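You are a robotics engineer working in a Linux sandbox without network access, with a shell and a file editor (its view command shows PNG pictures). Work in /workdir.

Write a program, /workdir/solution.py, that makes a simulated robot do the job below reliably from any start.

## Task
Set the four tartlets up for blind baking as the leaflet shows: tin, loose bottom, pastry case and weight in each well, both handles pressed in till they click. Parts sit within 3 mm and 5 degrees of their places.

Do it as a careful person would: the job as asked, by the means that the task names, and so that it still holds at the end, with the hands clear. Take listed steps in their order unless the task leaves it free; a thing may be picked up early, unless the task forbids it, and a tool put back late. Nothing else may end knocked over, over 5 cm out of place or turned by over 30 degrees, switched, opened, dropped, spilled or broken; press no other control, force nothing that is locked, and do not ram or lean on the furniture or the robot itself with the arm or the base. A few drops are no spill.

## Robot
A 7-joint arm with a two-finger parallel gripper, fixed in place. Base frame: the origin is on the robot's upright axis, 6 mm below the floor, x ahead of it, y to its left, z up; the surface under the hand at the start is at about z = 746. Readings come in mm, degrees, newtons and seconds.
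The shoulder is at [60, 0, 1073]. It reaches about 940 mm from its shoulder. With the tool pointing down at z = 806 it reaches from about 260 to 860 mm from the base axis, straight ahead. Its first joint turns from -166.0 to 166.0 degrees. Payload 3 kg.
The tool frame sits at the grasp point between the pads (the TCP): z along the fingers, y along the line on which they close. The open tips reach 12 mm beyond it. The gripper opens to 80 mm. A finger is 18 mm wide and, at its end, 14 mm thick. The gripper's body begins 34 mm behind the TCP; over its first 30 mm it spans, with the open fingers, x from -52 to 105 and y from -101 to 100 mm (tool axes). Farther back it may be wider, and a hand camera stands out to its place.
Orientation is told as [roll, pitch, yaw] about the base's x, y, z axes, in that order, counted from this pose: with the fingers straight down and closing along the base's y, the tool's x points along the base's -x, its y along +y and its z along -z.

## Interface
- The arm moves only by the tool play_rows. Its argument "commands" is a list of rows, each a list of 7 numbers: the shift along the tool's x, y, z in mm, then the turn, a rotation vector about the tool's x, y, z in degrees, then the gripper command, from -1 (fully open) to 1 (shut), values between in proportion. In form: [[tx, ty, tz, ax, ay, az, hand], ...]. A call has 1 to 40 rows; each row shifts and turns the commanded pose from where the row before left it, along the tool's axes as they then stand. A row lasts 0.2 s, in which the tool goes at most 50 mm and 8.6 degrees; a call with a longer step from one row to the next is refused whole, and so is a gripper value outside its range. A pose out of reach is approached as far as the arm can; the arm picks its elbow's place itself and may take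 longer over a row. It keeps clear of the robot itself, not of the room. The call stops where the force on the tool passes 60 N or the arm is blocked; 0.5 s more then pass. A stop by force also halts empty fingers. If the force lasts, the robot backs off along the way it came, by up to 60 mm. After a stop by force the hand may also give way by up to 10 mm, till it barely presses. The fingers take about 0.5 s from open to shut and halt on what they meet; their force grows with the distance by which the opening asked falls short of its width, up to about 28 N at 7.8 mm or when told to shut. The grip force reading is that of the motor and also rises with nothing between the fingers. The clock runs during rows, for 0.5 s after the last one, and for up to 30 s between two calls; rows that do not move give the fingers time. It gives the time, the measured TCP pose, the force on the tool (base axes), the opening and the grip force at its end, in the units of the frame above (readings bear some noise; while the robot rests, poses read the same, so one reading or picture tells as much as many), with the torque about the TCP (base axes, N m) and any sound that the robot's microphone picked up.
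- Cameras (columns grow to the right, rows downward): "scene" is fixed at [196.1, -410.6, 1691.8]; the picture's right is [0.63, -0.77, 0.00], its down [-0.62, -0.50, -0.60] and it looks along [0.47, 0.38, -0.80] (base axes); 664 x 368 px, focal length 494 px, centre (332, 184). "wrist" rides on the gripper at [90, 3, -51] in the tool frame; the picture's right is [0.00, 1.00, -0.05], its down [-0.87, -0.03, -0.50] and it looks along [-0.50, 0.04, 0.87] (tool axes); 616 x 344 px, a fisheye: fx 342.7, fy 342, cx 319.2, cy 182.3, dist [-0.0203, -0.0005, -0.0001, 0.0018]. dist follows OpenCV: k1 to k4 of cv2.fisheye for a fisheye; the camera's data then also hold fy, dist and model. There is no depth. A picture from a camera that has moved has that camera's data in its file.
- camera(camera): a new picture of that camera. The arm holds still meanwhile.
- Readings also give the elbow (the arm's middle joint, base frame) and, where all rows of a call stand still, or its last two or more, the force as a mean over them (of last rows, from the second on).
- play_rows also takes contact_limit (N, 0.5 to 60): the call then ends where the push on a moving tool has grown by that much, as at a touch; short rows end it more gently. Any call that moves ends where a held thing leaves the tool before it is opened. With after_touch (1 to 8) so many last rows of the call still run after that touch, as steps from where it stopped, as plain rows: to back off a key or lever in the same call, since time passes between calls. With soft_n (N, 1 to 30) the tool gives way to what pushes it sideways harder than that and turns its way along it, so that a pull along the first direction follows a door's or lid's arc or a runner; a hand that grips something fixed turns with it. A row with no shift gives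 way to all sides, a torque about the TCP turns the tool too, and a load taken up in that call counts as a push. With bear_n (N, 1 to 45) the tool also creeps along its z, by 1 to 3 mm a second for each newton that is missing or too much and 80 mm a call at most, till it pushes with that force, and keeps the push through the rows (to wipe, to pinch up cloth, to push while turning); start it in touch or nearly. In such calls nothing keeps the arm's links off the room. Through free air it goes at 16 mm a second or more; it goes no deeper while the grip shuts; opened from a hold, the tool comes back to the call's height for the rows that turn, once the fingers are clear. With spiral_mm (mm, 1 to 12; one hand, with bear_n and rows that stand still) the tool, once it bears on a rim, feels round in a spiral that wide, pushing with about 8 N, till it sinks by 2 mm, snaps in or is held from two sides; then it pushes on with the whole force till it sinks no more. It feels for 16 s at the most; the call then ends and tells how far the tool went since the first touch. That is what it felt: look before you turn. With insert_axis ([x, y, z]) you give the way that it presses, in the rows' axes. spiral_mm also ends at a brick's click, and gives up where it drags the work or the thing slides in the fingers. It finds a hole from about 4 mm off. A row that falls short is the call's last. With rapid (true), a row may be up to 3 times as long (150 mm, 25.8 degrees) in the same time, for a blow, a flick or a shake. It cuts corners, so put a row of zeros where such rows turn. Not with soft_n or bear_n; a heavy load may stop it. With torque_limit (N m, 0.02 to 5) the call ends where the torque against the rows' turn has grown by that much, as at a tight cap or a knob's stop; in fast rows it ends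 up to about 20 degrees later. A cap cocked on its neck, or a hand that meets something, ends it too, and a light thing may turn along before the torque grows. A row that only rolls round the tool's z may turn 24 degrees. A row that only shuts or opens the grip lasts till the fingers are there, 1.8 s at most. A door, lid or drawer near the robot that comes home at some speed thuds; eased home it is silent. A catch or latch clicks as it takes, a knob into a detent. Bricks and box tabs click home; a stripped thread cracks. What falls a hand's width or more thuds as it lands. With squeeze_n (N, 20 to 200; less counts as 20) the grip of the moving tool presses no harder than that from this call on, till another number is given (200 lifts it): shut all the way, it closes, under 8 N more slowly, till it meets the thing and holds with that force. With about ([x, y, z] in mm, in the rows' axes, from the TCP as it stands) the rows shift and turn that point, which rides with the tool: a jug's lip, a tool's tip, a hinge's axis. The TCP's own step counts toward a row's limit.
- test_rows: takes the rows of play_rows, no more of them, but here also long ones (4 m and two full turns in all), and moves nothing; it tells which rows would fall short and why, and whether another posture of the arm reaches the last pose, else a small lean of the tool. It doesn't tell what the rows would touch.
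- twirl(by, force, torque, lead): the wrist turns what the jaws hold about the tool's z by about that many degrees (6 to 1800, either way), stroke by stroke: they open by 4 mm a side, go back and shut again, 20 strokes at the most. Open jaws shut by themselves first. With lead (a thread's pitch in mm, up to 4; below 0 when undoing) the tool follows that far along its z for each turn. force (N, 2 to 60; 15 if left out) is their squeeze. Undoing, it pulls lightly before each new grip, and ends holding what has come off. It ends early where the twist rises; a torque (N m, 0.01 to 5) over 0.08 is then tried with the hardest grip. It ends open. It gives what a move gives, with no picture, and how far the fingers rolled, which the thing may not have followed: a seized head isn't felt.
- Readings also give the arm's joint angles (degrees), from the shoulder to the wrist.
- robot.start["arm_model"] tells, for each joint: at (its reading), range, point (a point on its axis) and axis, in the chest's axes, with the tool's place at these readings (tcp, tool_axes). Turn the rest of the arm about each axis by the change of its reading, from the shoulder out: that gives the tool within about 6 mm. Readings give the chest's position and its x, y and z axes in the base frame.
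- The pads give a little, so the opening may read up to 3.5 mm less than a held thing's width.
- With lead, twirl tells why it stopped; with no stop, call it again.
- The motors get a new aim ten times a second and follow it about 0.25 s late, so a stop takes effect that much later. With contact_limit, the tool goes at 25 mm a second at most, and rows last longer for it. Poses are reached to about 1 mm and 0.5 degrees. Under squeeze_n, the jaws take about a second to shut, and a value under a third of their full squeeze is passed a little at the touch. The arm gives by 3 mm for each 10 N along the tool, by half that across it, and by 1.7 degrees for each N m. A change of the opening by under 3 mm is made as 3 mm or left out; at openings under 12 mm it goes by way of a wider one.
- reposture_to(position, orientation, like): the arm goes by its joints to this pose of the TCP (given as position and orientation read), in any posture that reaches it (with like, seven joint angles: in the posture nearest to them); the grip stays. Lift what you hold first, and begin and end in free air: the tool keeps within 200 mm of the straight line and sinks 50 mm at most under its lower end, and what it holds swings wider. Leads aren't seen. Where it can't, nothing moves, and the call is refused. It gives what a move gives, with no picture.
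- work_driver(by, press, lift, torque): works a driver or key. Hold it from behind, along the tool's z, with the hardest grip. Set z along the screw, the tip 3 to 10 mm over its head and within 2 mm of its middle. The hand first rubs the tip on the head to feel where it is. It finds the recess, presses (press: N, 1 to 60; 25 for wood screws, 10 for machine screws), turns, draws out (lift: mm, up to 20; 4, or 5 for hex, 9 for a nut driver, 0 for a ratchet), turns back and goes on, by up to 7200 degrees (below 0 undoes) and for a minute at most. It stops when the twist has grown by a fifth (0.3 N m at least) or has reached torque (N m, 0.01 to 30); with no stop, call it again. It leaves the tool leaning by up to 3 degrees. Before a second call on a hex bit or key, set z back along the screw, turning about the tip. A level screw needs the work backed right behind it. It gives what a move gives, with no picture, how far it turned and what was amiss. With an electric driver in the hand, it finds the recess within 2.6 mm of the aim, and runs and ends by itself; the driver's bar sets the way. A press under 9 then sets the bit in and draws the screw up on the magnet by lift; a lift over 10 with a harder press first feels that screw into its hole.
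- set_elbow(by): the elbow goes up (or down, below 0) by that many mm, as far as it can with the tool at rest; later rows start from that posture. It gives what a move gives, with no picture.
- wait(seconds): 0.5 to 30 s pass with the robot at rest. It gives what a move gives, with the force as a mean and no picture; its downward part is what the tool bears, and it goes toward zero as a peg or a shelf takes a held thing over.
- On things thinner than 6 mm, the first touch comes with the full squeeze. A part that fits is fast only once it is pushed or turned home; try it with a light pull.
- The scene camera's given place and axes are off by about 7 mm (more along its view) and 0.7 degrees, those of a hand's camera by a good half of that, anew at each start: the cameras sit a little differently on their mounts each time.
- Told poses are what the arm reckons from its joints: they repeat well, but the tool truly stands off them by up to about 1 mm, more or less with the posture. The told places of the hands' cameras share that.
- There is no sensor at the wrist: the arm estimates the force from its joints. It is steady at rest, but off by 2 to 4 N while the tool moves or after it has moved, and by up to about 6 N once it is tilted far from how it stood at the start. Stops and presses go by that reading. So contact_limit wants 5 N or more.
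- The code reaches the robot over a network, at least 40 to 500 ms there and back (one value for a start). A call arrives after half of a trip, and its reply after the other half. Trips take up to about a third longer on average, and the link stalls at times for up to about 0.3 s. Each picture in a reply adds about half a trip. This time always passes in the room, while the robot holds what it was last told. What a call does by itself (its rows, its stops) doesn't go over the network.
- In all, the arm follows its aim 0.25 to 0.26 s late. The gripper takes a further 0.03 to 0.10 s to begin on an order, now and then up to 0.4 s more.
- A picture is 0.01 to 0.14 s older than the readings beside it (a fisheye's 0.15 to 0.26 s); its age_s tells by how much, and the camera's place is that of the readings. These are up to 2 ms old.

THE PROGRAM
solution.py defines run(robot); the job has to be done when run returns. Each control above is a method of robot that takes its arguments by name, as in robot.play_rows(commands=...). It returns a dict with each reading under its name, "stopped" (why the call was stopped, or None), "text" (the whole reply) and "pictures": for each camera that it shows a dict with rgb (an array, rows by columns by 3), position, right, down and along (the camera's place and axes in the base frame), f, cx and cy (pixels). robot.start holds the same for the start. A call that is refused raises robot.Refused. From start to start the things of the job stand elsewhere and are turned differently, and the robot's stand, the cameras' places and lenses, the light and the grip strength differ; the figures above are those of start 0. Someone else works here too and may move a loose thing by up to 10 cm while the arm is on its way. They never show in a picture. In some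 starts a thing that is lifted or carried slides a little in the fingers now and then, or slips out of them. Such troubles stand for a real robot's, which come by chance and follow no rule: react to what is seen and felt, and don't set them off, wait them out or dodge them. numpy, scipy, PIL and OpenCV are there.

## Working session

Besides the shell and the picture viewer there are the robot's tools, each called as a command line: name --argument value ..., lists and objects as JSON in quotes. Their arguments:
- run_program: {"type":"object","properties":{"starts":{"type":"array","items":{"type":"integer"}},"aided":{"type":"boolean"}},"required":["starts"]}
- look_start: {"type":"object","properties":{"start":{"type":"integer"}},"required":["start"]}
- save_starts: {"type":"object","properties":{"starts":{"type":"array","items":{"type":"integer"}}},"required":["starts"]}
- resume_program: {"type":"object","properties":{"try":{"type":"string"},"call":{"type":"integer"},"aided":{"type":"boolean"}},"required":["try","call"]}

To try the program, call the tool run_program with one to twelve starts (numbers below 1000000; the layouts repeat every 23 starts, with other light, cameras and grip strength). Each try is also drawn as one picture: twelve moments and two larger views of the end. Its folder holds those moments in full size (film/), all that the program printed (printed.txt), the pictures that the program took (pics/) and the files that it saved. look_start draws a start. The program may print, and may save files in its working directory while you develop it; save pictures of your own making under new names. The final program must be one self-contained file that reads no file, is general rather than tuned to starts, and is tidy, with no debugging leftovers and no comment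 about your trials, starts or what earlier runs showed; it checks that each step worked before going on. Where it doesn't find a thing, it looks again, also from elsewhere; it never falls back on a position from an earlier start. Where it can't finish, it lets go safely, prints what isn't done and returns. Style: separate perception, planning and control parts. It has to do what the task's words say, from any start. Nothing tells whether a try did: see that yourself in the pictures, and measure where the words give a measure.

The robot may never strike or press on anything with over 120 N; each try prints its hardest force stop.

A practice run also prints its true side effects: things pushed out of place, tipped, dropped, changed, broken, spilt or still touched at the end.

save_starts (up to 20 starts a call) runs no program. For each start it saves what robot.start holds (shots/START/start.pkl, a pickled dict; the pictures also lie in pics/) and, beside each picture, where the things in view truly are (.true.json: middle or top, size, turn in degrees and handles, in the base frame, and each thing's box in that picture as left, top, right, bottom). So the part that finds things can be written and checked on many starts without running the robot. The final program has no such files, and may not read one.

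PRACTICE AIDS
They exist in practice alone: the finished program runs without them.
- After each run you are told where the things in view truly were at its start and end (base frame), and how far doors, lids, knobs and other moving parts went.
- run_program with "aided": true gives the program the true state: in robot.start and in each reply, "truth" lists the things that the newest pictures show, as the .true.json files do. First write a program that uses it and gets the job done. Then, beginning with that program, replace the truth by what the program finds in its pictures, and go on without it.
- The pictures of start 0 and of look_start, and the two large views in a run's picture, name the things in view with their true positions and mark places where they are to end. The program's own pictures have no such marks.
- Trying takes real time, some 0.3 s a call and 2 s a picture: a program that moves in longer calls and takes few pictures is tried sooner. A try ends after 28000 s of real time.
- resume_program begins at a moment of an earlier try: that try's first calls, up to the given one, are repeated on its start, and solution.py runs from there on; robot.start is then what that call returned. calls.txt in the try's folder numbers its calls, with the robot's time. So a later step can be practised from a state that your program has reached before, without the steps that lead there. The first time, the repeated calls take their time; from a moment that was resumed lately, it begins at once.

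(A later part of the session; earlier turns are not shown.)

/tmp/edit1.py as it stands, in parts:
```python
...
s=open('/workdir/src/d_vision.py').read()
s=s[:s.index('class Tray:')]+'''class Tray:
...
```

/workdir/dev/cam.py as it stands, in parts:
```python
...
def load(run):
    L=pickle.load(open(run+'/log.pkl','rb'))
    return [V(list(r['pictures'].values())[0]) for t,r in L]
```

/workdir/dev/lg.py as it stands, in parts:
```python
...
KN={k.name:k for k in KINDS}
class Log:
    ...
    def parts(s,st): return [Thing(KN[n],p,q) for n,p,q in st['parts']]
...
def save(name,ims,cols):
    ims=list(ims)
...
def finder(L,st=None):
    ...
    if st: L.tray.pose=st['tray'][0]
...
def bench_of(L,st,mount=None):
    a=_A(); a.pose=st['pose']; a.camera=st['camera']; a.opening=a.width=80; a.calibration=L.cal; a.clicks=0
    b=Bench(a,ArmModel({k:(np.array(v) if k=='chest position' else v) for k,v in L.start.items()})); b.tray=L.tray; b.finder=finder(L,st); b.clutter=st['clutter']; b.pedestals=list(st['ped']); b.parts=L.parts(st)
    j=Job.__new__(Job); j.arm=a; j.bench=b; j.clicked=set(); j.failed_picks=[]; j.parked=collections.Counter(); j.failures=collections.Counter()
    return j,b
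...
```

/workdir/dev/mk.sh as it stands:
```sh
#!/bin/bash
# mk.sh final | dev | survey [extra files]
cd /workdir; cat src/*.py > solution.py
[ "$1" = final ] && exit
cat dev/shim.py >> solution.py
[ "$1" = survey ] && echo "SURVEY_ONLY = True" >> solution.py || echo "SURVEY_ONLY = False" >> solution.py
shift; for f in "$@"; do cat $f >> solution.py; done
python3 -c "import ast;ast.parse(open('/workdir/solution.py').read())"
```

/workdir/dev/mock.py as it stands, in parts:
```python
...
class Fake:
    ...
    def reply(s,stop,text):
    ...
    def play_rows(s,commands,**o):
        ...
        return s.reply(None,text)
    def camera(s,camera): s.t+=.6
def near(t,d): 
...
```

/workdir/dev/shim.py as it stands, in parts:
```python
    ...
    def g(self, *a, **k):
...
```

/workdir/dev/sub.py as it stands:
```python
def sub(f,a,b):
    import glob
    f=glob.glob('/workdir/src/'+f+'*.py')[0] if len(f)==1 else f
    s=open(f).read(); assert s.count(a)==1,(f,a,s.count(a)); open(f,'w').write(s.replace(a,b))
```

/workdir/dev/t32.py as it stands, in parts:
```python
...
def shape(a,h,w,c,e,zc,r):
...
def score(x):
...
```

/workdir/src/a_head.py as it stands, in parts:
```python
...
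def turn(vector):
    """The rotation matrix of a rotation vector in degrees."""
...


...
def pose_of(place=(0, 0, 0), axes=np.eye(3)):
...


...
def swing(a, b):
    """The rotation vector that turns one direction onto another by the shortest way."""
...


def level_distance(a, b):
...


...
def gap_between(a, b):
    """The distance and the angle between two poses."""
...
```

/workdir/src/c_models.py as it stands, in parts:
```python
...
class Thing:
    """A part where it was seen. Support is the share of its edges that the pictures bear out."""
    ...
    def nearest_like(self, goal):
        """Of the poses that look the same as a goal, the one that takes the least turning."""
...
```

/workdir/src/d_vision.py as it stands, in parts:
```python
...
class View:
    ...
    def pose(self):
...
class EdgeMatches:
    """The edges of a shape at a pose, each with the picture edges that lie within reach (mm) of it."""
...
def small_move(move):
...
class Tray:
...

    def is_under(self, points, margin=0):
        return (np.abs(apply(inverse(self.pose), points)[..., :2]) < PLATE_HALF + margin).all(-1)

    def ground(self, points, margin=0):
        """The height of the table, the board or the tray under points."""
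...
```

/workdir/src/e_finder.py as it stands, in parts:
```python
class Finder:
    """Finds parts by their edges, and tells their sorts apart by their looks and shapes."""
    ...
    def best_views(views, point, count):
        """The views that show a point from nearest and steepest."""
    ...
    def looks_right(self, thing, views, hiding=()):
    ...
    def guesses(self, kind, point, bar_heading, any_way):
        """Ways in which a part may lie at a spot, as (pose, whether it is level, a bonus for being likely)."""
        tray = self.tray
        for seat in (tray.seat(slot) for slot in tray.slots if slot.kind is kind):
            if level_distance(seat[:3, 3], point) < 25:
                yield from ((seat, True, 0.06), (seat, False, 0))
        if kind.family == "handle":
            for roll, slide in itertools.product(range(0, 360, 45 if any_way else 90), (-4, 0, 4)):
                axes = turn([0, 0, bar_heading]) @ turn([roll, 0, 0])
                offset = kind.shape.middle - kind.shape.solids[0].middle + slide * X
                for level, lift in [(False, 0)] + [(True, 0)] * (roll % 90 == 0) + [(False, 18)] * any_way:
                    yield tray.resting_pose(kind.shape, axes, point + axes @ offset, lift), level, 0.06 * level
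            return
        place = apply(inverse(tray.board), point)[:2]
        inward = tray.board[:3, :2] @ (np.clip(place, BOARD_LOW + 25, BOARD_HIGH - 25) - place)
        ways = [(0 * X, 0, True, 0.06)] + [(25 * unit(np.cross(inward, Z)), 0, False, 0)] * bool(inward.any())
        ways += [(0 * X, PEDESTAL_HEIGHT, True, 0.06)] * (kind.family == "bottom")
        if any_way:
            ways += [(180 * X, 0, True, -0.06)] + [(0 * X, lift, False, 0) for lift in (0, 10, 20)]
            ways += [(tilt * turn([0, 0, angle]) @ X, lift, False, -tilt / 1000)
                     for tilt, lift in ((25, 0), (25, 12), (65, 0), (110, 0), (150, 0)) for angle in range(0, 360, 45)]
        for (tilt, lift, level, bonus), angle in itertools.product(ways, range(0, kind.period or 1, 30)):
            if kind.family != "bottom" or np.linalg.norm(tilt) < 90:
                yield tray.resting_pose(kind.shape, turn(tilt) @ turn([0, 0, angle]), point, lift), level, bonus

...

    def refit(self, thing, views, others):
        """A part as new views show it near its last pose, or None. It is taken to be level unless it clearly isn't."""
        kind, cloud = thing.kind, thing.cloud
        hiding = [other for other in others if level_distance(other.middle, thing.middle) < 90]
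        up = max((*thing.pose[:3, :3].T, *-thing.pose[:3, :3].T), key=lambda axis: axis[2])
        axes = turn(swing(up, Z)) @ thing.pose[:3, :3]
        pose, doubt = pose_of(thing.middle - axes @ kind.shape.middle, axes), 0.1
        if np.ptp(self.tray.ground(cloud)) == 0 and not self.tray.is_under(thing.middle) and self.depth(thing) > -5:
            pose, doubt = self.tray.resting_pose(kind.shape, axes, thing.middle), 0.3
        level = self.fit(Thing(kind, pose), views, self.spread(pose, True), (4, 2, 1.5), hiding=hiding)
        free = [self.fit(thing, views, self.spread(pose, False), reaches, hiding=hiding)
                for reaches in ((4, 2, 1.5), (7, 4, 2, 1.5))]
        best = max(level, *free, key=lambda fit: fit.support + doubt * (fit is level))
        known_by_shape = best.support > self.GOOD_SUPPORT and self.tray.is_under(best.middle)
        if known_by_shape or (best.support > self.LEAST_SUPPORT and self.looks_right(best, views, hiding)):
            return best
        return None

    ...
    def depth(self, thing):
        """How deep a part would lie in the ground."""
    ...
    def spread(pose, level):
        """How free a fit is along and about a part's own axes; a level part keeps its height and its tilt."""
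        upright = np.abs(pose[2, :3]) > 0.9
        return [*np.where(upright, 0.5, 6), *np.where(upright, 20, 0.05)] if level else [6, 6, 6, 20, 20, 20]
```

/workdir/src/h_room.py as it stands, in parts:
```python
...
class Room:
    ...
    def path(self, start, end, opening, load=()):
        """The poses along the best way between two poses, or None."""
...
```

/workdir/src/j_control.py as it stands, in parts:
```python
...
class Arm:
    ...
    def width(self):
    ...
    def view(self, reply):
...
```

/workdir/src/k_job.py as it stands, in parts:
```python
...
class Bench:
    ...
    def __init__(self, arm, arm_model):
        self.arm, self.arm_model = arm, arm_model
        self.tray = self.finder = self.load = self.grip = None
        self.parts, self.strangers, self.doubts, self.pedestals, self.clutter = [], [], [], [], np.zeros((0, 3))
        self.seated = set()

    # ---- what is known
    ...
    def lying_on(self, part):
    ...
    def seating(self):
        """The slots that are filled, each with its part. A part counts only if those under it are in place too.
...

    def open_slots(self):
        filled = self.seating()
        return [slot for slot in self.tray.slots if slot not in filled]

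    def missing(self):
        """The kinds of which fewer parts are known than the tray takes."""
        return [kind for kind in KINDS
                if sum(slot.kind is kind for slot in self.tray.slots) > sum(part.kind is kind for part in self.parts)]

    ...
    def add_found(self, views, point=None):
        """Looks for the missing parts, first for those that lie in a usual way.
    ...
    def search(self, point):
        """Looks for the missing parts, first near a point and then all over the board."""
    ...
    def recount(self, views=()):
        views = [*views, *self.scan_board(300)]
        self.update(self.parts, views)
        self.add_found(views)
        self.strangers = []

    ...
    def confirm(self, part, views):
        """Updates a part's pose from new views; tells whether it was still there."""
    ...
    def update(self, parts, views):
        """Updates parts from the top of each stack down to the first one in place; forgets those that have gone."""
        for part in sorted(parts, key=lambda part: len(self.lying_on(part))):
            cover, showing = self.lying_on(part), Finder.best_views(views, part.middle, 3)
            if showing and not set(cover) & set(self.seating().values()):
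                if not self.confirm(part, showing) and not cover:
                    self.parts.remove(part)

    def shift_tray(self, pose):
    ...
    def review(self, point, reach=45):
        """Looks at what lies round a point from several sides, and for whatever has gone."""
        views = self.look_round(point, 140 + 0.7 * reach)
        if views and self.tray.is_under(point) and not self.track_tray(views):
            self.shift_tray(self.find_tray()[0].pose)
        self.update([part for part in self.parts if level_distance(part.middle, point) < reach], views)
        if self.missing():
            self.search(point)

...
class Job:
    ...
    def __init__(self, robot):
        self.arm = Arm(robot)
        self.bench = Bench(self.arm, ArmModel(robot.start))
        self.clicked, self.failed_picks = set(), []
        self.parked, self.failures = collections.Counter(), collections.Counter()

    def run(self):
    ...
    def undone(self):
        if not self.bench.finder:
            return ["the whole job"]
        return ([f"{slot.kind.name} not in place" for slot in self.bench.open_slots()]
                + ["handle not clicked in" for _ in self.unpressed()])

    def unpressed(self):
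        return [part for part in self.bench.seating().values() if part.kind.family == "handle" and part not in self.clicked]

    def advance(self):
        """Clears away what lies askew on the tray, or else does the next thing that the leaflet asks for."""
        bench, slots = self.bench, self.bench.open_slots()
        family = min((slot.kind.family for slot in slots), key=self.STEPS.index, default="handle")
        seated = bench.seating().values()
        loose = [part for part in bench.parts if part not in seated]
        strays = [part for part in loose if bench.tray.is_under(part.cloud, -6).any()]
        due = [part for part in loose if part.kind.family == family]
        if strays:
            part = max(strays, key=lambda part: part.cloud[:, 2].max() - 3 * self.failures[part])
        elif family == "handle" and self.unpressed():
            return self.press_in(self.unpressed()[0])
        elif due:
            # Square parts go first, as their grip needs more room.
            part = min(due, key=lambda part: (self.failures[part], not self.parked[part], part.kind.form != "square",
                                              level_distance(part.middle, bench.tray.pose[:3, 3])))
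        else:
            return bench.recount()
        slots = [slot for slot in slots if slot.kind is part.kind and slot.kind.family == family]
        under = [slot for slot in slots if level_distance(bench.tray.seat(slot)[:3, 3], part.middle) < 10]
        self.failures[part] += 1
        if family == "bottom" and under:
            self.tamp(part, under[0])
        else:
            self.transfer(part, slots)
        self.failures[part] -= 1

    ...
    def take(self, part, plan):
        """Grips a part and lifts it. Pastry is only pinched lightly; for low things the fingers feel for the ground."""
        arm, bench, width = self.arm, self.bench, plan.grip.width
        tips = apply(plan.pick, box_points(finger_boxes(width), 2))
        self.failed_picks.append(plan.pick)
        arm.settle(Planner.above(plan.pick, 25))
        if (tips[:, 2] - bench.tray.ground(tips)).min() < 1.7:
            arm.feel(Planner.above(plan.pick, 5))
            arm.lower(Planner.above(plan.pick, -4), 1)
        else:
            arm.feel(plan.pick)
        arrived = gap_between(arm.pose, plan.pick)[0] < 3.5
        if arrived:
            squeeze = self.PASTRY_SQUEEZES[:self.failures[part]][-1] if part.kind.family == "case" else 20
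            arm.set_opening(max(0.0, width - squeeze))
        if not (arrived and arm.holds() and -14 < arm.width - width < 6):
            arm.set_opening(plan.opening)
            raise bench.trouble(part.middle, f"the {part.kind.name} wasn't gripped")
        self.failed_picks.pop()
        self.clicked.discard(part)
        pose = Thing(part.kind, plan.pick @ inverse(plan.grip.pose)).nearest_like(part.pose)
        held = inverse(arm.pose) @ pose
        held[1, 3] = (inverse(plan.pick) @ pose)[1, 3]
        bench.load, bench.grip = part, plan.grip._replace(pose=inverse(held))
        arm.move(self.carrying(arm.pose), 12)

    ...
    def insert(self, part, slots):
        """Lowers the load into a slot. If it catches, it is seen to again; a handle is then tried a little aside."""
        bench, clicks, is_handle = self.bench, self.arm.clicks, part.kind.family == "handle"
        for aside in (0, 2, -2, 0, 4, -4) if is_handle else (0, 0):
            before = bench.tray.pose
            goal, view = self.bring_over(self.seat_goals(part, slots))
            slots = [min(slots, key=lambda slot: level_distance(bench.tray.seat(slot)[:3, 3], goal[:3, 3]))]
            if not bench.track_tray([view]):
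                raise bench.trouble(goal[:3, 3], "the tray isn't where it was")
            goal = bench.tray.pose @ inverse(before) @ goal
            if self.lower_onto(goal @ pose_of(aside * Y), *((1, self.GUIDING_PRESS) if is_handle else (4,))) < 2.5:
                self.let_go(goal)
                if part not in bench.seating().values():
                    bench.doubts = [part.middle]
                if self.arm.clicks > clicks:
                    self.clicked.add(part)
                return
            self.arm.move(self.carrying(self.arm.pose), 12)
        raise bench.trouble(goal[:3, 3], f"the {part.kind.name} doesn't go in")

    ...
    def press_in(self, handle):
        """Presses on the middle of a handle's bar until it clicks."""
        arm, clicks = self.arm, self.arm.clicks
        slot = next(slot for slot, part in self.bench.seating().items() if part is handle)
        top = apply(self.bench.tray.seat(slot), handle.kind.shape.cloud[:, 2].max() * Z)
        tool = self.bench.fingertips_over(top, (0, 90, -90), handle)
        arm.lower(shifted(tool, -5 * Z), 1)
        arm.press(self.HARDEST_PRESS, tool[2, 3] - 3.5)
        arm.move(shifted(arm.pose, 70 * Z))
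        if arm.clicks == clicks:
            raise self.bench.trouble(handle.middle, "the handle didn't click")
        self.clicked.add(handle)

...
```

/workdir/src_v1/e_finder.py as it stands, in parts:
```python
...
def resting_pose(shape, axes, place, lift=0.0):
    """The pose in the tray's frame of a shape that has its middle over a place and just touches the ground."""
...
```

```bash
cd /workdir/dev && cat > t42.py <<'EOF'
import re,glob,numpy as np,collections,sys
np.set_printoptions(precision=1,suppress=True,linewidth=200)
A=lambda s:np.array(s.replace(',',' ').split(),float)
E=collections.defaultdict(list)
for r in sorted(glob.glob('/workdir/runs/'+sys.argv[1]+'_*')):
    for l in open(r+'/out.txt'):
        if 'inhand' not in l: continue
        m=re.search(r'inhand (\d+) <([a-z ]+) \[.*s([\d.]+)> \(array\(\[(.*?)\]\), array\(\[(.*?)\]\)\)(?: ERR \[(.*?)\] tilt (\d+) dyaw (\S+))?',l)
        if not m: print(r[-12:],l.strip()[:150]); continue
        d,t=A(m[4]),A(m[5]); e=A(m[6]) if m[6] else np.full(3,np.nan)
        if np.abs(d).max()>3.5 or np.abs(t).max()>7 or np.abs(e).max()>2.6: print(r[-12:],m[1],m[2],'s',m[3],d,t,'err',e,m[7],m[8])
        E[m[2]].append([float(m[3]),np.linalg.norm(e[:2]),e[2]])
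for k,v in E.items(): v=np.array(v); print(k,len(v),'sup',np.percentile(v[:,0],[0,10,50])*10,'xy',np.nanpercentile(v[:,1],[50,90,100]),'z',np.nanpercentile(v[:,2],[0,50,100]))
EOF
python3 t42.py 016; cat > t40.py <<'EOF'
from lg import *
save('a',[Log('016_start148').v(i).rgb for i in (31,33)]+[Log('016_start151').v(i).rgb for i in (31,33)],2)
EOF
python3 t40.py
```

```text
016_start115 102 round weight s 1.02 [ 3.5 -0.1 -3.1] [ 0.5 -4.   0. ] err [ 2.3 -2.   3.8] 0 -0
016_start115 103 round weight s 0.99 [-0.4 -0.1  0.1] [ 0.5 -0.  -0.4] err [ 1.7 -2.   3.6] 4 0
016_start131 120 round weight s 0.95 [ 2.8  0.3 -1. ] [-0.  -4.4  2.2] err [0.1 3.9 1.9] 0 0
016_start131 129 handle s 0.95 [0.6 0.  1.3] [-1.4 -0.  -0.3] err [-0.1 -1.4  4.4] 93 -40
016_start139 68 square weight s 0.96 [1.5 0.1 3.7] [-0.6 -0.   0.1] err [-1.2 -0.1  3.4] 0 -0
016_start144 55 round bottom s 0.97 [-4.4 -0.5  6.1] [-1.1  8.   4.7] err [ 1.2 -1.5 -4.6] 0 -0
016_start144 56 round bottom s 0.92 [-0.3  0.  -0.2] [ 0.1 -0.  -0.1] err [ 2.1 -2.7 -5.2] 8 0
016_start144 89 round weight s 0.83 [ 3.9 -0.3 -1.1] [ 0.7 -3.8 -2.5] err [-2.6  2.   2.4] 0 0
016_start145 31 square tin s 1.62 [-3.3 -0.   4.7] [0.1 4.8 0.1] err [ 3.1  0.2 -3.2] 0 0
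016_start145 32 square tin s 1.61 [-0.1  0.2 -0.3] [-0.1 -0.   0.1] err [ 0.5  3.4 -3. ] 5 0
016_start145 86 round weight s 0.95 [ 3.2 -0.  -3.6] [ 0.  -1.4  0.2] err [0.2 3.6 4.3] 0 -0
016_start145 87 round weight s 1.00 [ 3.2  0.1 -2.6] [ 0.1 -4.3  1. ] err [-0.7  5.5  6.9] 1 0
016_start147 83 square weight s 0.97 [ 2.1  0.  -2.8] [-0.3 -3.8  0.5] err [-0.5 -1.8  3.1] 1 -0
016_start147 86 round weight s 0.90 [ 4.9 -0.3 -2.6] [-0.4 -4.8 -2.3] err [ 0.3 -2.7  4. ] 0 -0
016_start147 87 round weight s 1.01 [ 0.  -0.  -0.7] [-0.6  0.  -0.1] err [-0.4 -2.6  3.7] 5 -0
016_start148 31 square tin s 1.60 [-1.7  0.  -2.4] [ 0.2 39.8 -0.6] err [-6.2 -0.1  5.1] 0 1
016_start148 32 square tin s 1.35 [1.  0.5 2.1] [ -0.6 -39.4  -0.1] err [-0.  -1.5  0.3] 25 1
016_start148 112 handle s 1.41 [-2.   0.3  4.2] [-0.2  5.9  0.9] err [nan nan nan] None None
016_start149 74 square weight s 0.90 [ 0.3 -0.2  8.9] [  2.2 -28.8   8.3] err [2.1 3.6 5.7] 29 -0
016_start149 75 square weight s 1.24 [-3.4 -0.2  3.3] [ 2.6 -0.2  0.7] err [0.1 0.1 2.9] 4 0
016_start149 83 round weight s 1.21 [1.7 0.  0.2] [-0.1 -1.6 -0.5] err [-0.2 -0.3  3.7] 0 0
016_start151 31 square tin s 1.58 [-1.2  0.  -1.7] [-0.3 39.3  1.5] err [-7.1  0.4  4.3] 0 -2
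016_start151 32 square tin s 1.50 [0.  0.2 1.2] [ -0.2 -39.2  -2. ] err [-0.5  0.5  0.4] 9 1
016_start151 103 handle s 1.38 [-3.1 -0.3  4.6] [ 1.3  5.6 -0.1] err [nan nan nan] None None
016_start152 45 square bottom s 0.95 [0.6 0.  0.3] [ 0.3 39.2 -1.4] err [5.5 0.4 1.1] 0 1
square tin 33 sup [12.5 13.  14.1] xy [0.9 3.  7.1] z [-3.2  0.7  5.1]
round tin 24 sup [12.5 12.8 13.8] xy [0.9 1.6 2.7] z [-0.6  0.8  1.9]
square bottom 24 sup [6.4 9.  9.5] xy [0.8 1.7 5.5] z [-2.2  0.4  1.5]
round bottom 23 sup [8.3 8.6 9.4] xy [0.9 1.9 3.4] z [-5.2  0.   1.8]
square case 26 sup [10.4 11.3 12.4] xy [0.8 1.5 1.7] z [-1.3  0.5  2.2]
round case 22 sup [ 8.9 10.1 11.7] xy [0.7 1.1 1.5] z [-0.6  0.5  1.7]
square weight 23 sup [6.  6.6 8.7] xy [0.7 1.7 4.2] z [-0.7  0.6  5.7]
round weight 25 sup [6.6 7.  8.3] xy [0.8 3.5 5.5] z [-0.6  0.9  6.9]
handle 44 sup [ 9.1 10.1 13.6] xy [1.4 1.4 1.4] z [4.4 4.4 4.4]
```

View /workdir/v/a.png

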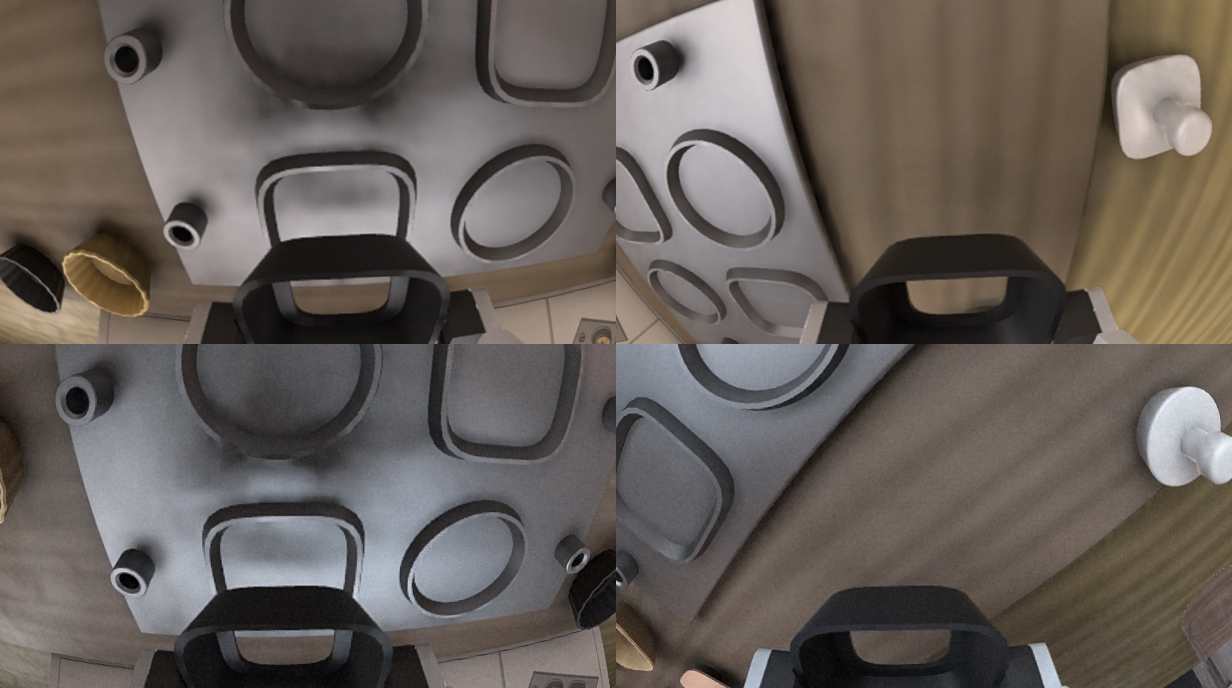

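```bash
cd /workdir/dev && cat > t43.py <<'EOF'
# in-hand dataset: all hypotheses' fits for true prior and for wrong priors
from lg import *
import re
out=[]
runs=sorted(glob.glob('/workdir/runs/016_*'))[int(sys.argv[1])::2]
for r in runs:
    L=Log(r.split('/')[-1]); F=finder(L)
    for l in open(r+'/out.txt'):
        m=re.search(r'inhand (\d+) <([a-z ]+) \[',l)
        if not m or m[2]=='handle': continue
        v=L.v(int(m[1])); kind=KN[m[2]]
        c=[x for x in v.truth if kind.family==('bottom' if 'bottom' in x['name'] else x['name'].split()[-1])]
        x=min(c,key=lambda x:np.linalg.norm(v.tool[:3,3]-x['centre']))
        if x['tilt']>1 or np.linalg.norm(v.tool[:3,3]-x['centre'])>30: continue
        ax=turn(x['yaw']*Z); true=pose_of(np.array(x['centre'])-ax@kind.shape.middle,ax)
        sq=min(1,v.opening/52) if kind.family=='case' else 1
        rng=np.random.default_rng(v.n)
        for wrong in (np.zeros(6),rng.normal(size=6)*[3,0,3,0,15,0]):
            held=inverse(small_move(wrong))@inverse(v.tool)@true
            strain=inverse(held)@np.diag([sq**-.2,sq,1,1])@held
            def fit(slide,spread):
                f=F.fit(Thing(kind,v.tool@small_move(slide)@held@strain),[v],spread,(4,2,1),frame=v.tool)
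                n=len(EdgeMatches(kind.shape,f.pose,[v],1).points)
                return inverse(v.tool)@f.pose@inverse(strain),f.support,n
            slides=itertools.product((0,-5,5),[0],(0,5),[0],(0,-15,15),[0])
            slides=[*slides,*np.diag([10,0,-5,0,35,20]),*np.diag([-10,0,10,0,-35,-20])]
            out.append((r[-3:],v.n,kind.name,wrong,held,inverse(v.tool)@true,[fit(np.zeros(6),[2,.5,2,3,.3,4])]+[fit(s,[3,.5,3,3,10,10]) for s in np.unique(slides,axis=0)]))
        L.c.pop(v.n)
pickle.dump(out,open(f'inhand{sys.argv[1]}.pkl','wb'))
EOF
export OMP_NUM_THREADS=1; time (python3 t43.py 0 & python3 t43.py 1; wait)
cat > t44.py <<'EOF'
from lg import *
D=pickle.load(open('inhand0.pkl','rb'))+pickle.load(open('inhand1.pkl','rb'))
def ev(name,score):
    E=[[],[]]
    for r,n,k,wrong,held,true,fits in D:
        k=KN[k]; b=max(range(len(fits)),key=lambda i:score(i,fits[i],gap_between(held,Thing(k,held).nearest_like(fits[i][0])),np.linalg.norm((fits[i][0]@inverse(held))[:3,3]),fits[0]))
        E[int(wrong.any())].append(np.linalg.norm((inverse(true)@fits[b][0])[:2,3]))
    print(name,*['| %s >3: %d >5: %d'%(np.percentile(e,[50,90,100]).round(1),(np.array(e)>3).sum(),(np.array(e)>5).sum()) for e in E],len(E[0]))
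ev('now',lambda i,f,g,t,u:f[1]+.1*(i==0))
ev('unturned',lambda i,f,g,t,u:i==0)
for b in (.2,.3): ev(f'bonus{b}',lambda i,f,g,t,u:f[1]+b*(i==0))
for a,c in ((.02,.004),(.03,.006),(.04,.008),(.02,.008)):
  for p in (0,.3,.6):
    ev(f'pen{a},{c},{p}',lambda i,f,g,t,u:f[1]*(f[2]/u[2])**p+.05*(i==0)-a*t-c*g[1])
EOF
python3 t44.py
```

```text
now | [ 0.6  1.5 13. ] >3: 5 >5: 3 | [ 1.1  3.1 25.8] >3: 22 >5: 10 190
unturned | [0.6 1.3 2.4] >3: 0 >5: 0 | [ 5.4 11.4 17.7] >3: 140 >5: 102 190
bonus0.2 | [0.6 1.3 6.6] >3: 2 >5: 1 | [ 1.1  3.3 25.8] >3: 25 >5: 11 190
bonus0.3 | [0.6 1.3 6.6] >3: 2 >5: 1 | [ 1.2  3.9 25.8] >3: 30 >5: 12 190
pen0.02,0.004,0 | [0.6 1.4 6.6] >3: 2 >5: 1 | [ 1.1  2.9 17.6] >3: 19 >5: 7 190
pen0.02,0.004,0.3 | [0.6 1.4 6.8] >3: 4 >5: 3 | [ 1.   2.9 25.8] >3: 18 >5: 7 190
pen0.02,0.004,0.6 | [0.7 1.5 6.8] >3: 5 >5: 2 | [ 1.   3.2 25.8] >3: 22 >5: 7 190
pen0.03,0.006,0 | [0.6 1.3 6.6] >3: 2 >5: 1 | [ 1.2  3.2 17.6] >3: 22 >5: 8 190
pen0.03,0.006,0.3 | [0.6 1.3 5.3] >3: 1 >5: 1 | [ 1.1  3.  25.8] >3: 19 >5: 8 190
pen0.03,0.006,0.6 | [0.6 1.4 6.8] >3: 4 >5: 2 | [ 1.1  3.3 25.8] >3: 24 >5: 9 190
pen0.04,0.008,0 | [0.6 1.3 6.6] >3: 2 >5: 1 | [ 1.2  3.4 17.6] >3: 24 >5: 11 190
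pen0.04,0.008,0.3 | [0.6 1.3 5.3] >3: 1 >5: 1 | [ 1.1  3.1 16.8] >3: 20 >5: 6 190
pen0.04,0.008,0.6 | [0.6 1.3 6.8] >3: 2 >5: 2 | [ 1.2  3.4 25.8] >3: 25 >5: 11 190
pen0.02,0.008,0 | [0.6 1.4 6.6] >3: 3 >5: 1 | [ 1.1  3.2 16.8] >3: 25 >5: 8 190
pen0.02,0.008,0.3 | [0.6 1.3 3.3] >3: 1 >5: 0 | [ 1.1  3.1 25.8] >3: 24 >5: 7 190
pen0.02,0.008,0.6 | [0.7 1.5 6.8] >3: 5 >5: 2 | [ 1.1  3.4 25.8] >3: 27 >5: 10 190
real	0m34.186s
user	1m0.954s
sys	0m0.308s
```

```bash
cd /workdir/dev && cat > /tmp/e.py <<'EOF'
import sys; sys.path.insert(0,'/workdir/dev')
from sub import sub
sub('j','''    def look(self):
        return self.view(self.robot.camera(camera="wrist"))
''','''    def note(self, reply):
        self.reply = reply
        self.clicks += bool(re.search(r"heard.*(snap|click)", reply["text"]))

    def look(self):
        """A new view. A picture is older than its readings, so the arm has to come to rest first."""
        self.note(self.robot.wait(seconds=0.5))
        return self.view(self.robot.camera(camera="wrist"))
''')
sub('j','''            self.reply = self.robot.play_rows(commands=rows, **options)
''','''            self.note(self.robot.play_rows(commands=rows, **options))
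''')
sub('j','''        self.clicks += bool(re.search(r"heard.*(snap|click)", self.reply["text"]))

    def holds''','''
    def holds''')
sub('e','''        unturned = fit(np.zeros(6), [2, 0.5, 2, 3, 0.3, 4])
''','''        def likelihood(found):
            distance, angle = gap_between(inverse(held @ strain), inverse(found.pose) @ view.tool)
            return found.support - 0.03 * distance - 0.006 * angle

        unturned = fit(np.zeros(6), [2, 0.5, 2, 3, 0.3, 4])
''')
EOF
python3 /tmp/e.py; grep -n "def in_hand" -A24 ../src/e_finder.py
```

```text
138:    def in_hand(self, thing, view, squeeze):
139-        """A held part as a view shows it, or None. It may have slid, and is squeezed to a share of its width."""
140-        held = inverse(view.tool) @ thing.pose
141-        strain = inverse(held) @ np.diag([squeeze ** -0.2, squeeze, 1, 1]) @ held
142-
143-        def fit(slide, spread):
144-            start = Thing(thing.kind, view.tool @ small_move(slide) @ held @ strain)
145-            return self.fit(start, [view], spread, (4, 2, 1), frame=view.tool)
146-
147-        def likelihood(found):
148-            distance, angle = gap_between(inverse(held @ strain), inverse(found.pose) @ view.tool)
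149-            return found.support - 0.03 * distance - 0.006 * angle
150-
151-        unturned = fit(np.zeros(6), [2, 0.5, 2, 3, 0.3, 4])
152-        slides = itertools.product((0, -5, 5), [0], (0, 5), [0], (0, -15, 15), [0])
153-        slides = [*slides, *np.diag([10, 0, -5, 0, 35, 20]), *np.diag([-10, 0, 10, 0, -35, -20])]
154-        best = max(unturned, *(fit(slide, [3, 0.5, 3, 3, 10, 10]) for slide in np.unique(slides, axis=0)),
155-                   key=lambda found: found.support + 0.1 * (found is unturned))
156-        return Thing(thing.kind, best.pose @ inverse(strain), best.support) if best.support > 0.5 else None
157-
158-    def depth(self, thing):
159-        """How deep a part would lie in the ground."""
160-        cloud = thing.cloud
161-        return np.percentile(self.tray.ground(cloud) - cloud[:, 2], 95)
162-
```

```bash
cd /workdir/dev && cat > /tmp/e.py <<'EOF'
import sys; sys.path.insert(0,'/workdir/dev')
from sub import sub
s=open('/workdir/src/e_finder.py').read()
a=s.index('    def refit('); b=s.index('    def depth(')
s=s[:a]+'''    def levelled(self, thing):
        """The level pose in which a part most likely lies, and how much better another would have to fit."""
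        tray = self.tray
        for seat in tray.seats_near(thing.kind, thing.middle, 10):
            return thing.nearest_like(seat), 0.2
        up = max((*thing.pose[:3, :3].T, *-thing.pose[:3, :3].T), key=lambda axis: axis[2])
        axes = turn(swing(up, Z)) @ thing.pose[:3, :3]
        if np.ptp(tray.ground(thing.cloud)) == 0 and not tray.is_under(thing.middle) and self.depth(thing) > -5:
            return tray.resting_pose(thing.kind.shape, axes, thing.middle), 0.3
        return pose_of(thing.middle - axes @ thing.kind.shape.middle, axes), 0.1

    def refit(self, thing, views, others):
        """A part as new views show it near its last pose, or None. It is taken to be level unless it clearly isn't."""
        hiding = [other for other in others if level_distance(other.middle, thing.middle) < 90]
        pose, margin = self.levelled(thing)
        level = self.fit(Thing(thing.kind, pose), views, self.spread(pose, True), (4, 2, 1.5), hiding=hiding)
        free = [self.fit(thing, views, self.spread(pose, False), reaches, hiding=hiding)
                for reaches in ((4, 2, 1.5), (7, 4, 2, 1.5))]
        best = max(level, *free, key=lambda fit: fit.support + margin * (fit is level))
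        least = self.LEAST_SUPPORT if self.looks_right(best, views, hiding) else self.GOOD_SUPPORT
        return best if best.support > least else None

    def in_hand(self, thing, view, squeeze):
        """A held part as a view shows it, or None. It may have slid, and is squeezed to a share of its width."""
        held = inverse(view.tool) @ thing.pose
        strain = inverse(held) @ np.diag([squeeze ** -0.2, squeeze, 1, 1]) @ held

        def fit(slide, spread):
            start = Thing(thing.kind, view.tool @ small_move(slide) @ held @ strain)
            found = self.fit(start, [view], spread, (4, 2, 1), frame=view.tool)
            return Thing(thing.kind, found.pose @ inverse(strain), found.support)

        def likelihood(found):
            distance, angle = gap_between(view.tool, found.pose @ inverse(held))
            return found.support + 0.05 * (found is unturned) - 0.03 * distance - 0.006 * angle

        unturned = fit(np.zeros(6), [2, 0.5, 2, 3, 0.3, 4])
        slides = itertools.product((0, -5, 5), [0], (0, 5), [0], (0, -15, 15), [0])
        slides = np.unique([*slides, *np.diag([10, 0, -5, 0, 35, 20]), *np.diag([-10, 0, 10, 0, -35, -20])], axis=0)
        fits = [unturned, *(fit(slide, [3, 0.5, 3, 3, 10, 10]) for slide in slides)]
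        return max((found for found in fits if found.support > 0.5), key=likelihood, default=None)

'''+s[b:]
open('/workdir/src/e_finder.py','w').write(s)
sub('e','''        for seat in (tray.seat(slot) for slot in tray.slots if slot.kind is kind):
            if level_distance(seat[:3, 3], point) < 25:
                yield from ((seat, True, 0.06), (seat, False, 0))
''','''        for seat in tray.seats_near(kind, point, 25):
            yield from ((seat, True, 0.06), (seat, False, 0))
''')
sub('e','np.where(upright, 0.5, 6)','np.where(upright, 0.15, 6)')
sub('d','''    def is_under(self''','''    def seats_near(self, kind, point, reach):
        seats = [self.seat(slot) for slot in self.slots if slot.kind is kind]
        return [seat for seat in seats if level_distance(seat[:3, 3], point) < reach]

    def is_under(self''')
sub('k','''        self.update(self.parts, views)
        self.add_found(views)''','''        self.update(self.loose(), views)
        self.add_found(views)''')
sub('k','''    def open_slots(self):''','''    def loose(self):
        seated = self.seating().values()
        return [part for part in self.parts if part not in seated]

    def open_slots(self):''')
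sub('k','''        for part in sorted(parts, key=lambda part: len(self.lying_on(part))):
            cover, showing = self.lying_on(part), Finder.best_views(views, part.middle, 3)
            if showing and not set(cover) & set(self.seating().values()):
                if not self.confirm(part, showing) and not cover:
                    self.parts.remove(part)
''','''        gone = []
        for part in sorted(parts, key=lambda part: len(self.lying_on(part))):
            cover, showing = self.lying_on(part), Finder.best_views(views, part.middle, 3)
            if showing and set(cover) <= set(self.loose()) and not self.confirm(part, showing) and not cover:
                gone.append(part)
        self.parts = [part for part in self.parts if part not in gone]
''')
sub('k','''        """Looks at what lies round a point from several sides, and for whatever has gone."""''','''        """Looks at what lies round a point from several sides, and for whatever has gone.

        A missing part may lie on a seated one and hide it, so the seated ones are then left as they are known.
        """''')
sub('k','''        self.update([part for part in self.parts if level_distance(part.middle, point) < reach], views)
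''','''        parts = self.loose() if self.missing() else self.parts
        self.update([part for part in parts if level_distance(part.middle, point) < reach], views)
''')
sub('k','''        seated = bench.seating().values()
        loose = [part for part in bench.parts if part not in seated]
        strays = [part for part in loose if bench.tray.is_under(part.cloud, -6).any()]
        due = [part for part in loose if part.kind.family == family]
''','''        strays = [part for part in bench.loose() if bench.tray.is_under(part.cloud, -6).any()]
        due = [part for part in bench.loose() if part.kind.family == family]
''')
EOF
python3 /tmp/e.py; cd ..; grep -B12 -A3 "PRESS" runs/016_start140/out.txt | cut -c1-170 | head -60
```

```text
  inhand 109 <handle [ 1.2 99.3 60.4] tilt 0.2 yaw -0.9 s1.36> (array([ 0.1, -0. ,  0.2]), array([-0.9,  0. ,  0.5])) 
  tray True [0.7 1.3] 0.4
    t561 n1 [-35.3 109.   47.4] lean 65 tw 91 e0.4/0.4 F[1.6, 0.0, -2.3] w6.8 g29.2 feel   
    t563 n7 [-35.5 110.   39. ] lean 65 tw 91 e7.3/0.2 F[0.5, 1.8, -1.0] w6.8 g29.2 feel  STOP row 7: the force on the tool changed by as much a 
    t563 n1 [-35.5 110.1  39. ] lean 65 tw 91 e2.0/0.1 F[-0.4, 1.8, 2.6] w6.8 g28.6    
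    t564 n1 [-35.3 110.   34.9] lean 65 tw 91 e2.1/0.1 F[0.3, 2.4, -1.3] w6.8 g29.1    
    t565 n1 [-35.3 110.   33.6] lean 65 tw 91 e0.7/0.1 F[0.6, 2.7, -0.3] w6.8 g28.9    
    t566 n1 [-35.2 108.7  32.4] lean 66 tw 91 e1.8/0.5 F[2.3, -0.6, -2.1] w14.9 g0.1    
    t567 n1 [-36.5 136.1  44.7] lean 66 tw 91 e0.7/0.0 F[2.6, -1.1, -2.9] w14.6 g0.2    
    t568 n2 [-36.2 136.2  90.4] lean 66 tw 91 e0.7/0.1 F[2.2, -0.3, -2.5] w14.6 g0.2    
    pic 110
  refit [110] <handle [ -0.  101.3  28.4] tilt 0.0 yaw 0.4 s0.96> -> <handle [  0.6 101.6  28.4] tilt 0.0 yaw 0.2 s1.11>  
PRESS <handle [  0.6 101.6  28.4] tilt 0.0 yaw 0.2 s1.11>
    t570 n9 [  0.2 100.8 104.4] lean 0 tw 90 e0.8/0.3 F[-0.8, -1.6, 1.5] w0.0 g23.2  q[7,34,9,100,-8,45,-69] el24  
    t572 n1 [  0.1 101.4  78.6] lean 0 tw 91 e0.2/0.5 F[0.5, -1.6, 1.3] w0.0 g22.4 feel   
    t574 n6 [  0.6 102.1  69.6] lean 0 tw 90 e5.9/0.2 F[-0.1, -2.3, 1.7] w0.0 g22.5 feel  STOP row 6: the force on the tool changed by as much a 
--
    t613 n4 [-167.4   14.7   48.8] lean 25 tw 59 e0.9/0.0 F[-0.3, -1.9, 2.4] w6.8 g28.9    
    t620 n29 [  36.9 -107.    64.3] lean 65 tw -90 e1.4/0.5 F[0.1, -0.5, 3.2] w6.8 g28.9  q[-25,57,11,77,51,79,46] el28  
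    pic 117
  inhand 117 <handle [  1.8 -98.8  61.6] tilt 0.7 yaw 179.8 s1.38> (array([-0.3, -0.1, -0.2]), array([-0.7,  0. ,  0.1])) 
  tray True [ 0.3 -0.8] 0.3
    t622 n1 [  35.4 -108.6   47.3] lean 65 tw -90 e0.7/0.2 F[0.0, 0.9, 3.8] w6.8 g29.0 feel   
    t624 n7 [  36.  -109.8   31.5] lean 65 tw -90 e1.2/0.3 F[-0.8, -2.2, 2.4] w6.8 g29.6 feel   
    t624 n1 [  35.9 -108.3   31.7] lean 65 tw -90 e1.5/0.1 F[0.8, 0.6, 3.6] w14.6 g0.1    
    t626 n1 [  37.3 -135.1   45.9] lean 65 tw -90 e1.9/0.0 F[0.2, 0.2, 3.5] w14.6 g0.0    
    t627 n2 [  37.  -134.9   90.1] lean 65 tw -90 e1.1/0.0 F[-0.4, 0.4, 3.3] w14.6 g0.0    
    pic 118
  refit [118] <handle [   0.8 -100.7   28.5] tilt 0.0 yaw -179.7 s1.07> -> <handle [   0.8 -100.4   28.7] tilt 0.0 yaw -179.8 s1.08>  
PRESS <handle [   0.8 -100.4   28.7] tilt 0.0 yaw -179.8 s1.08>
    t630 n9 [   0.9 -100.1  104.9] lean 0 tw -90 e1.2/0.3 F[-0.3, -0.4, 2.4] w0.0 g22.6  q[10,31,-12,106,9,42,82] el31  
    t631 n1 [   0.9 -101.1   78.1] lean 0 tw -90 e0.8/0.3 F[-0.4, -0.9, 1.1] w0.0 g23.0 feel   
    t633 n6 [   1.8 -100.8   69.8] lean 0 tw -90 e6.0/0.2 F[0.0, -1.1, 2.8] w0.0 g22.7 feel  STOP row 6: the force on the tool changed by as much a 
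```

```bash
cd /workdir/dev && cat > /tmp/e.py <<'EOF'
import sys; sys.path.insert(0,'/workdir/dev')
from sub import sub
sub('k','''        self.seated = set()
''','''        self.seated, self.clicked = set(), set()
''')
sub('k','''        self.clicked, self.failed_picks = set(), []
        self.parked, self.failures = collections.Counter(), collections.Counter()
''','''        self.parked, self.failures, self.failed_picks = collections.Counter(), collections.Counter(), []
''')
sub('k','''    def unpressed(self):
        return [part for part in self.bench.seating().values() if part.kind.family == "handle" and part not in self.clicked]

''','')
sub('k','''    def missing(self):''','''    def unpressed(self):
        return [part for part in self.seating().values() if part.kind.family == "handle" and part not in self.clicked]

    def missing(self):''')
sub('k','for _ in self.unpressed()','for _ in self.bench.unpressed()')
sub('k','''self.unpressed():
            return self.press_in(self.unpressed()[0])''','''bench.unpressed():
            return self.press_in(bench.unpressed()[0])''')
sub('k','''        self.clicked.discard(part)
''','')
sub('k','self.clicked.add(part)','bench.clicked.add(part)')
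sub('k','self.clicked.add(handle)','self.bench.clicked.add(handle)')
sub('k','parts = self.loose() if self.missing() else self.parts','parts = self.loose() if self.missing() else [part for part in self.parts if part not in self.clicked]')
sub('lg.py','j.clicked=set(); ','')
EOF
python3 /tmp/e.py; grep -n "clicked" resume.py shim.py; sed -i 's/    def camera(s,camera): s.t+=.6/    def camera(s,camera): s.t+=.6\n    def wait(s,seconds): s.t+=.7; return s.reply(None,"")/' mock.py; export OMP_NUM_THREADS=1; python3 mock.py 0.002 73 | tail -5; cd ..; dev/mk.sh dev; python3 -c "
for l in (15,17,18,19,20,21,22,3,4,8,12): print(l, l+138, end='; ')"
```

```text
   handle [-158. -299.   -0.] PARK 74.2 (lean 2 tw 115) spare 15 1.0s
   handle [-137.    0.    1.] direct 68.1 (lean 25 tw 30) spare 15 0.8s
   !slide handle
Done.
   sim 637 calls 265 cpu 48
15 153; 17 155; 18 156; 19 157; 20 158; 21 159; 22 160; 3 141; 4 142; 8 146; 12 150; 
```

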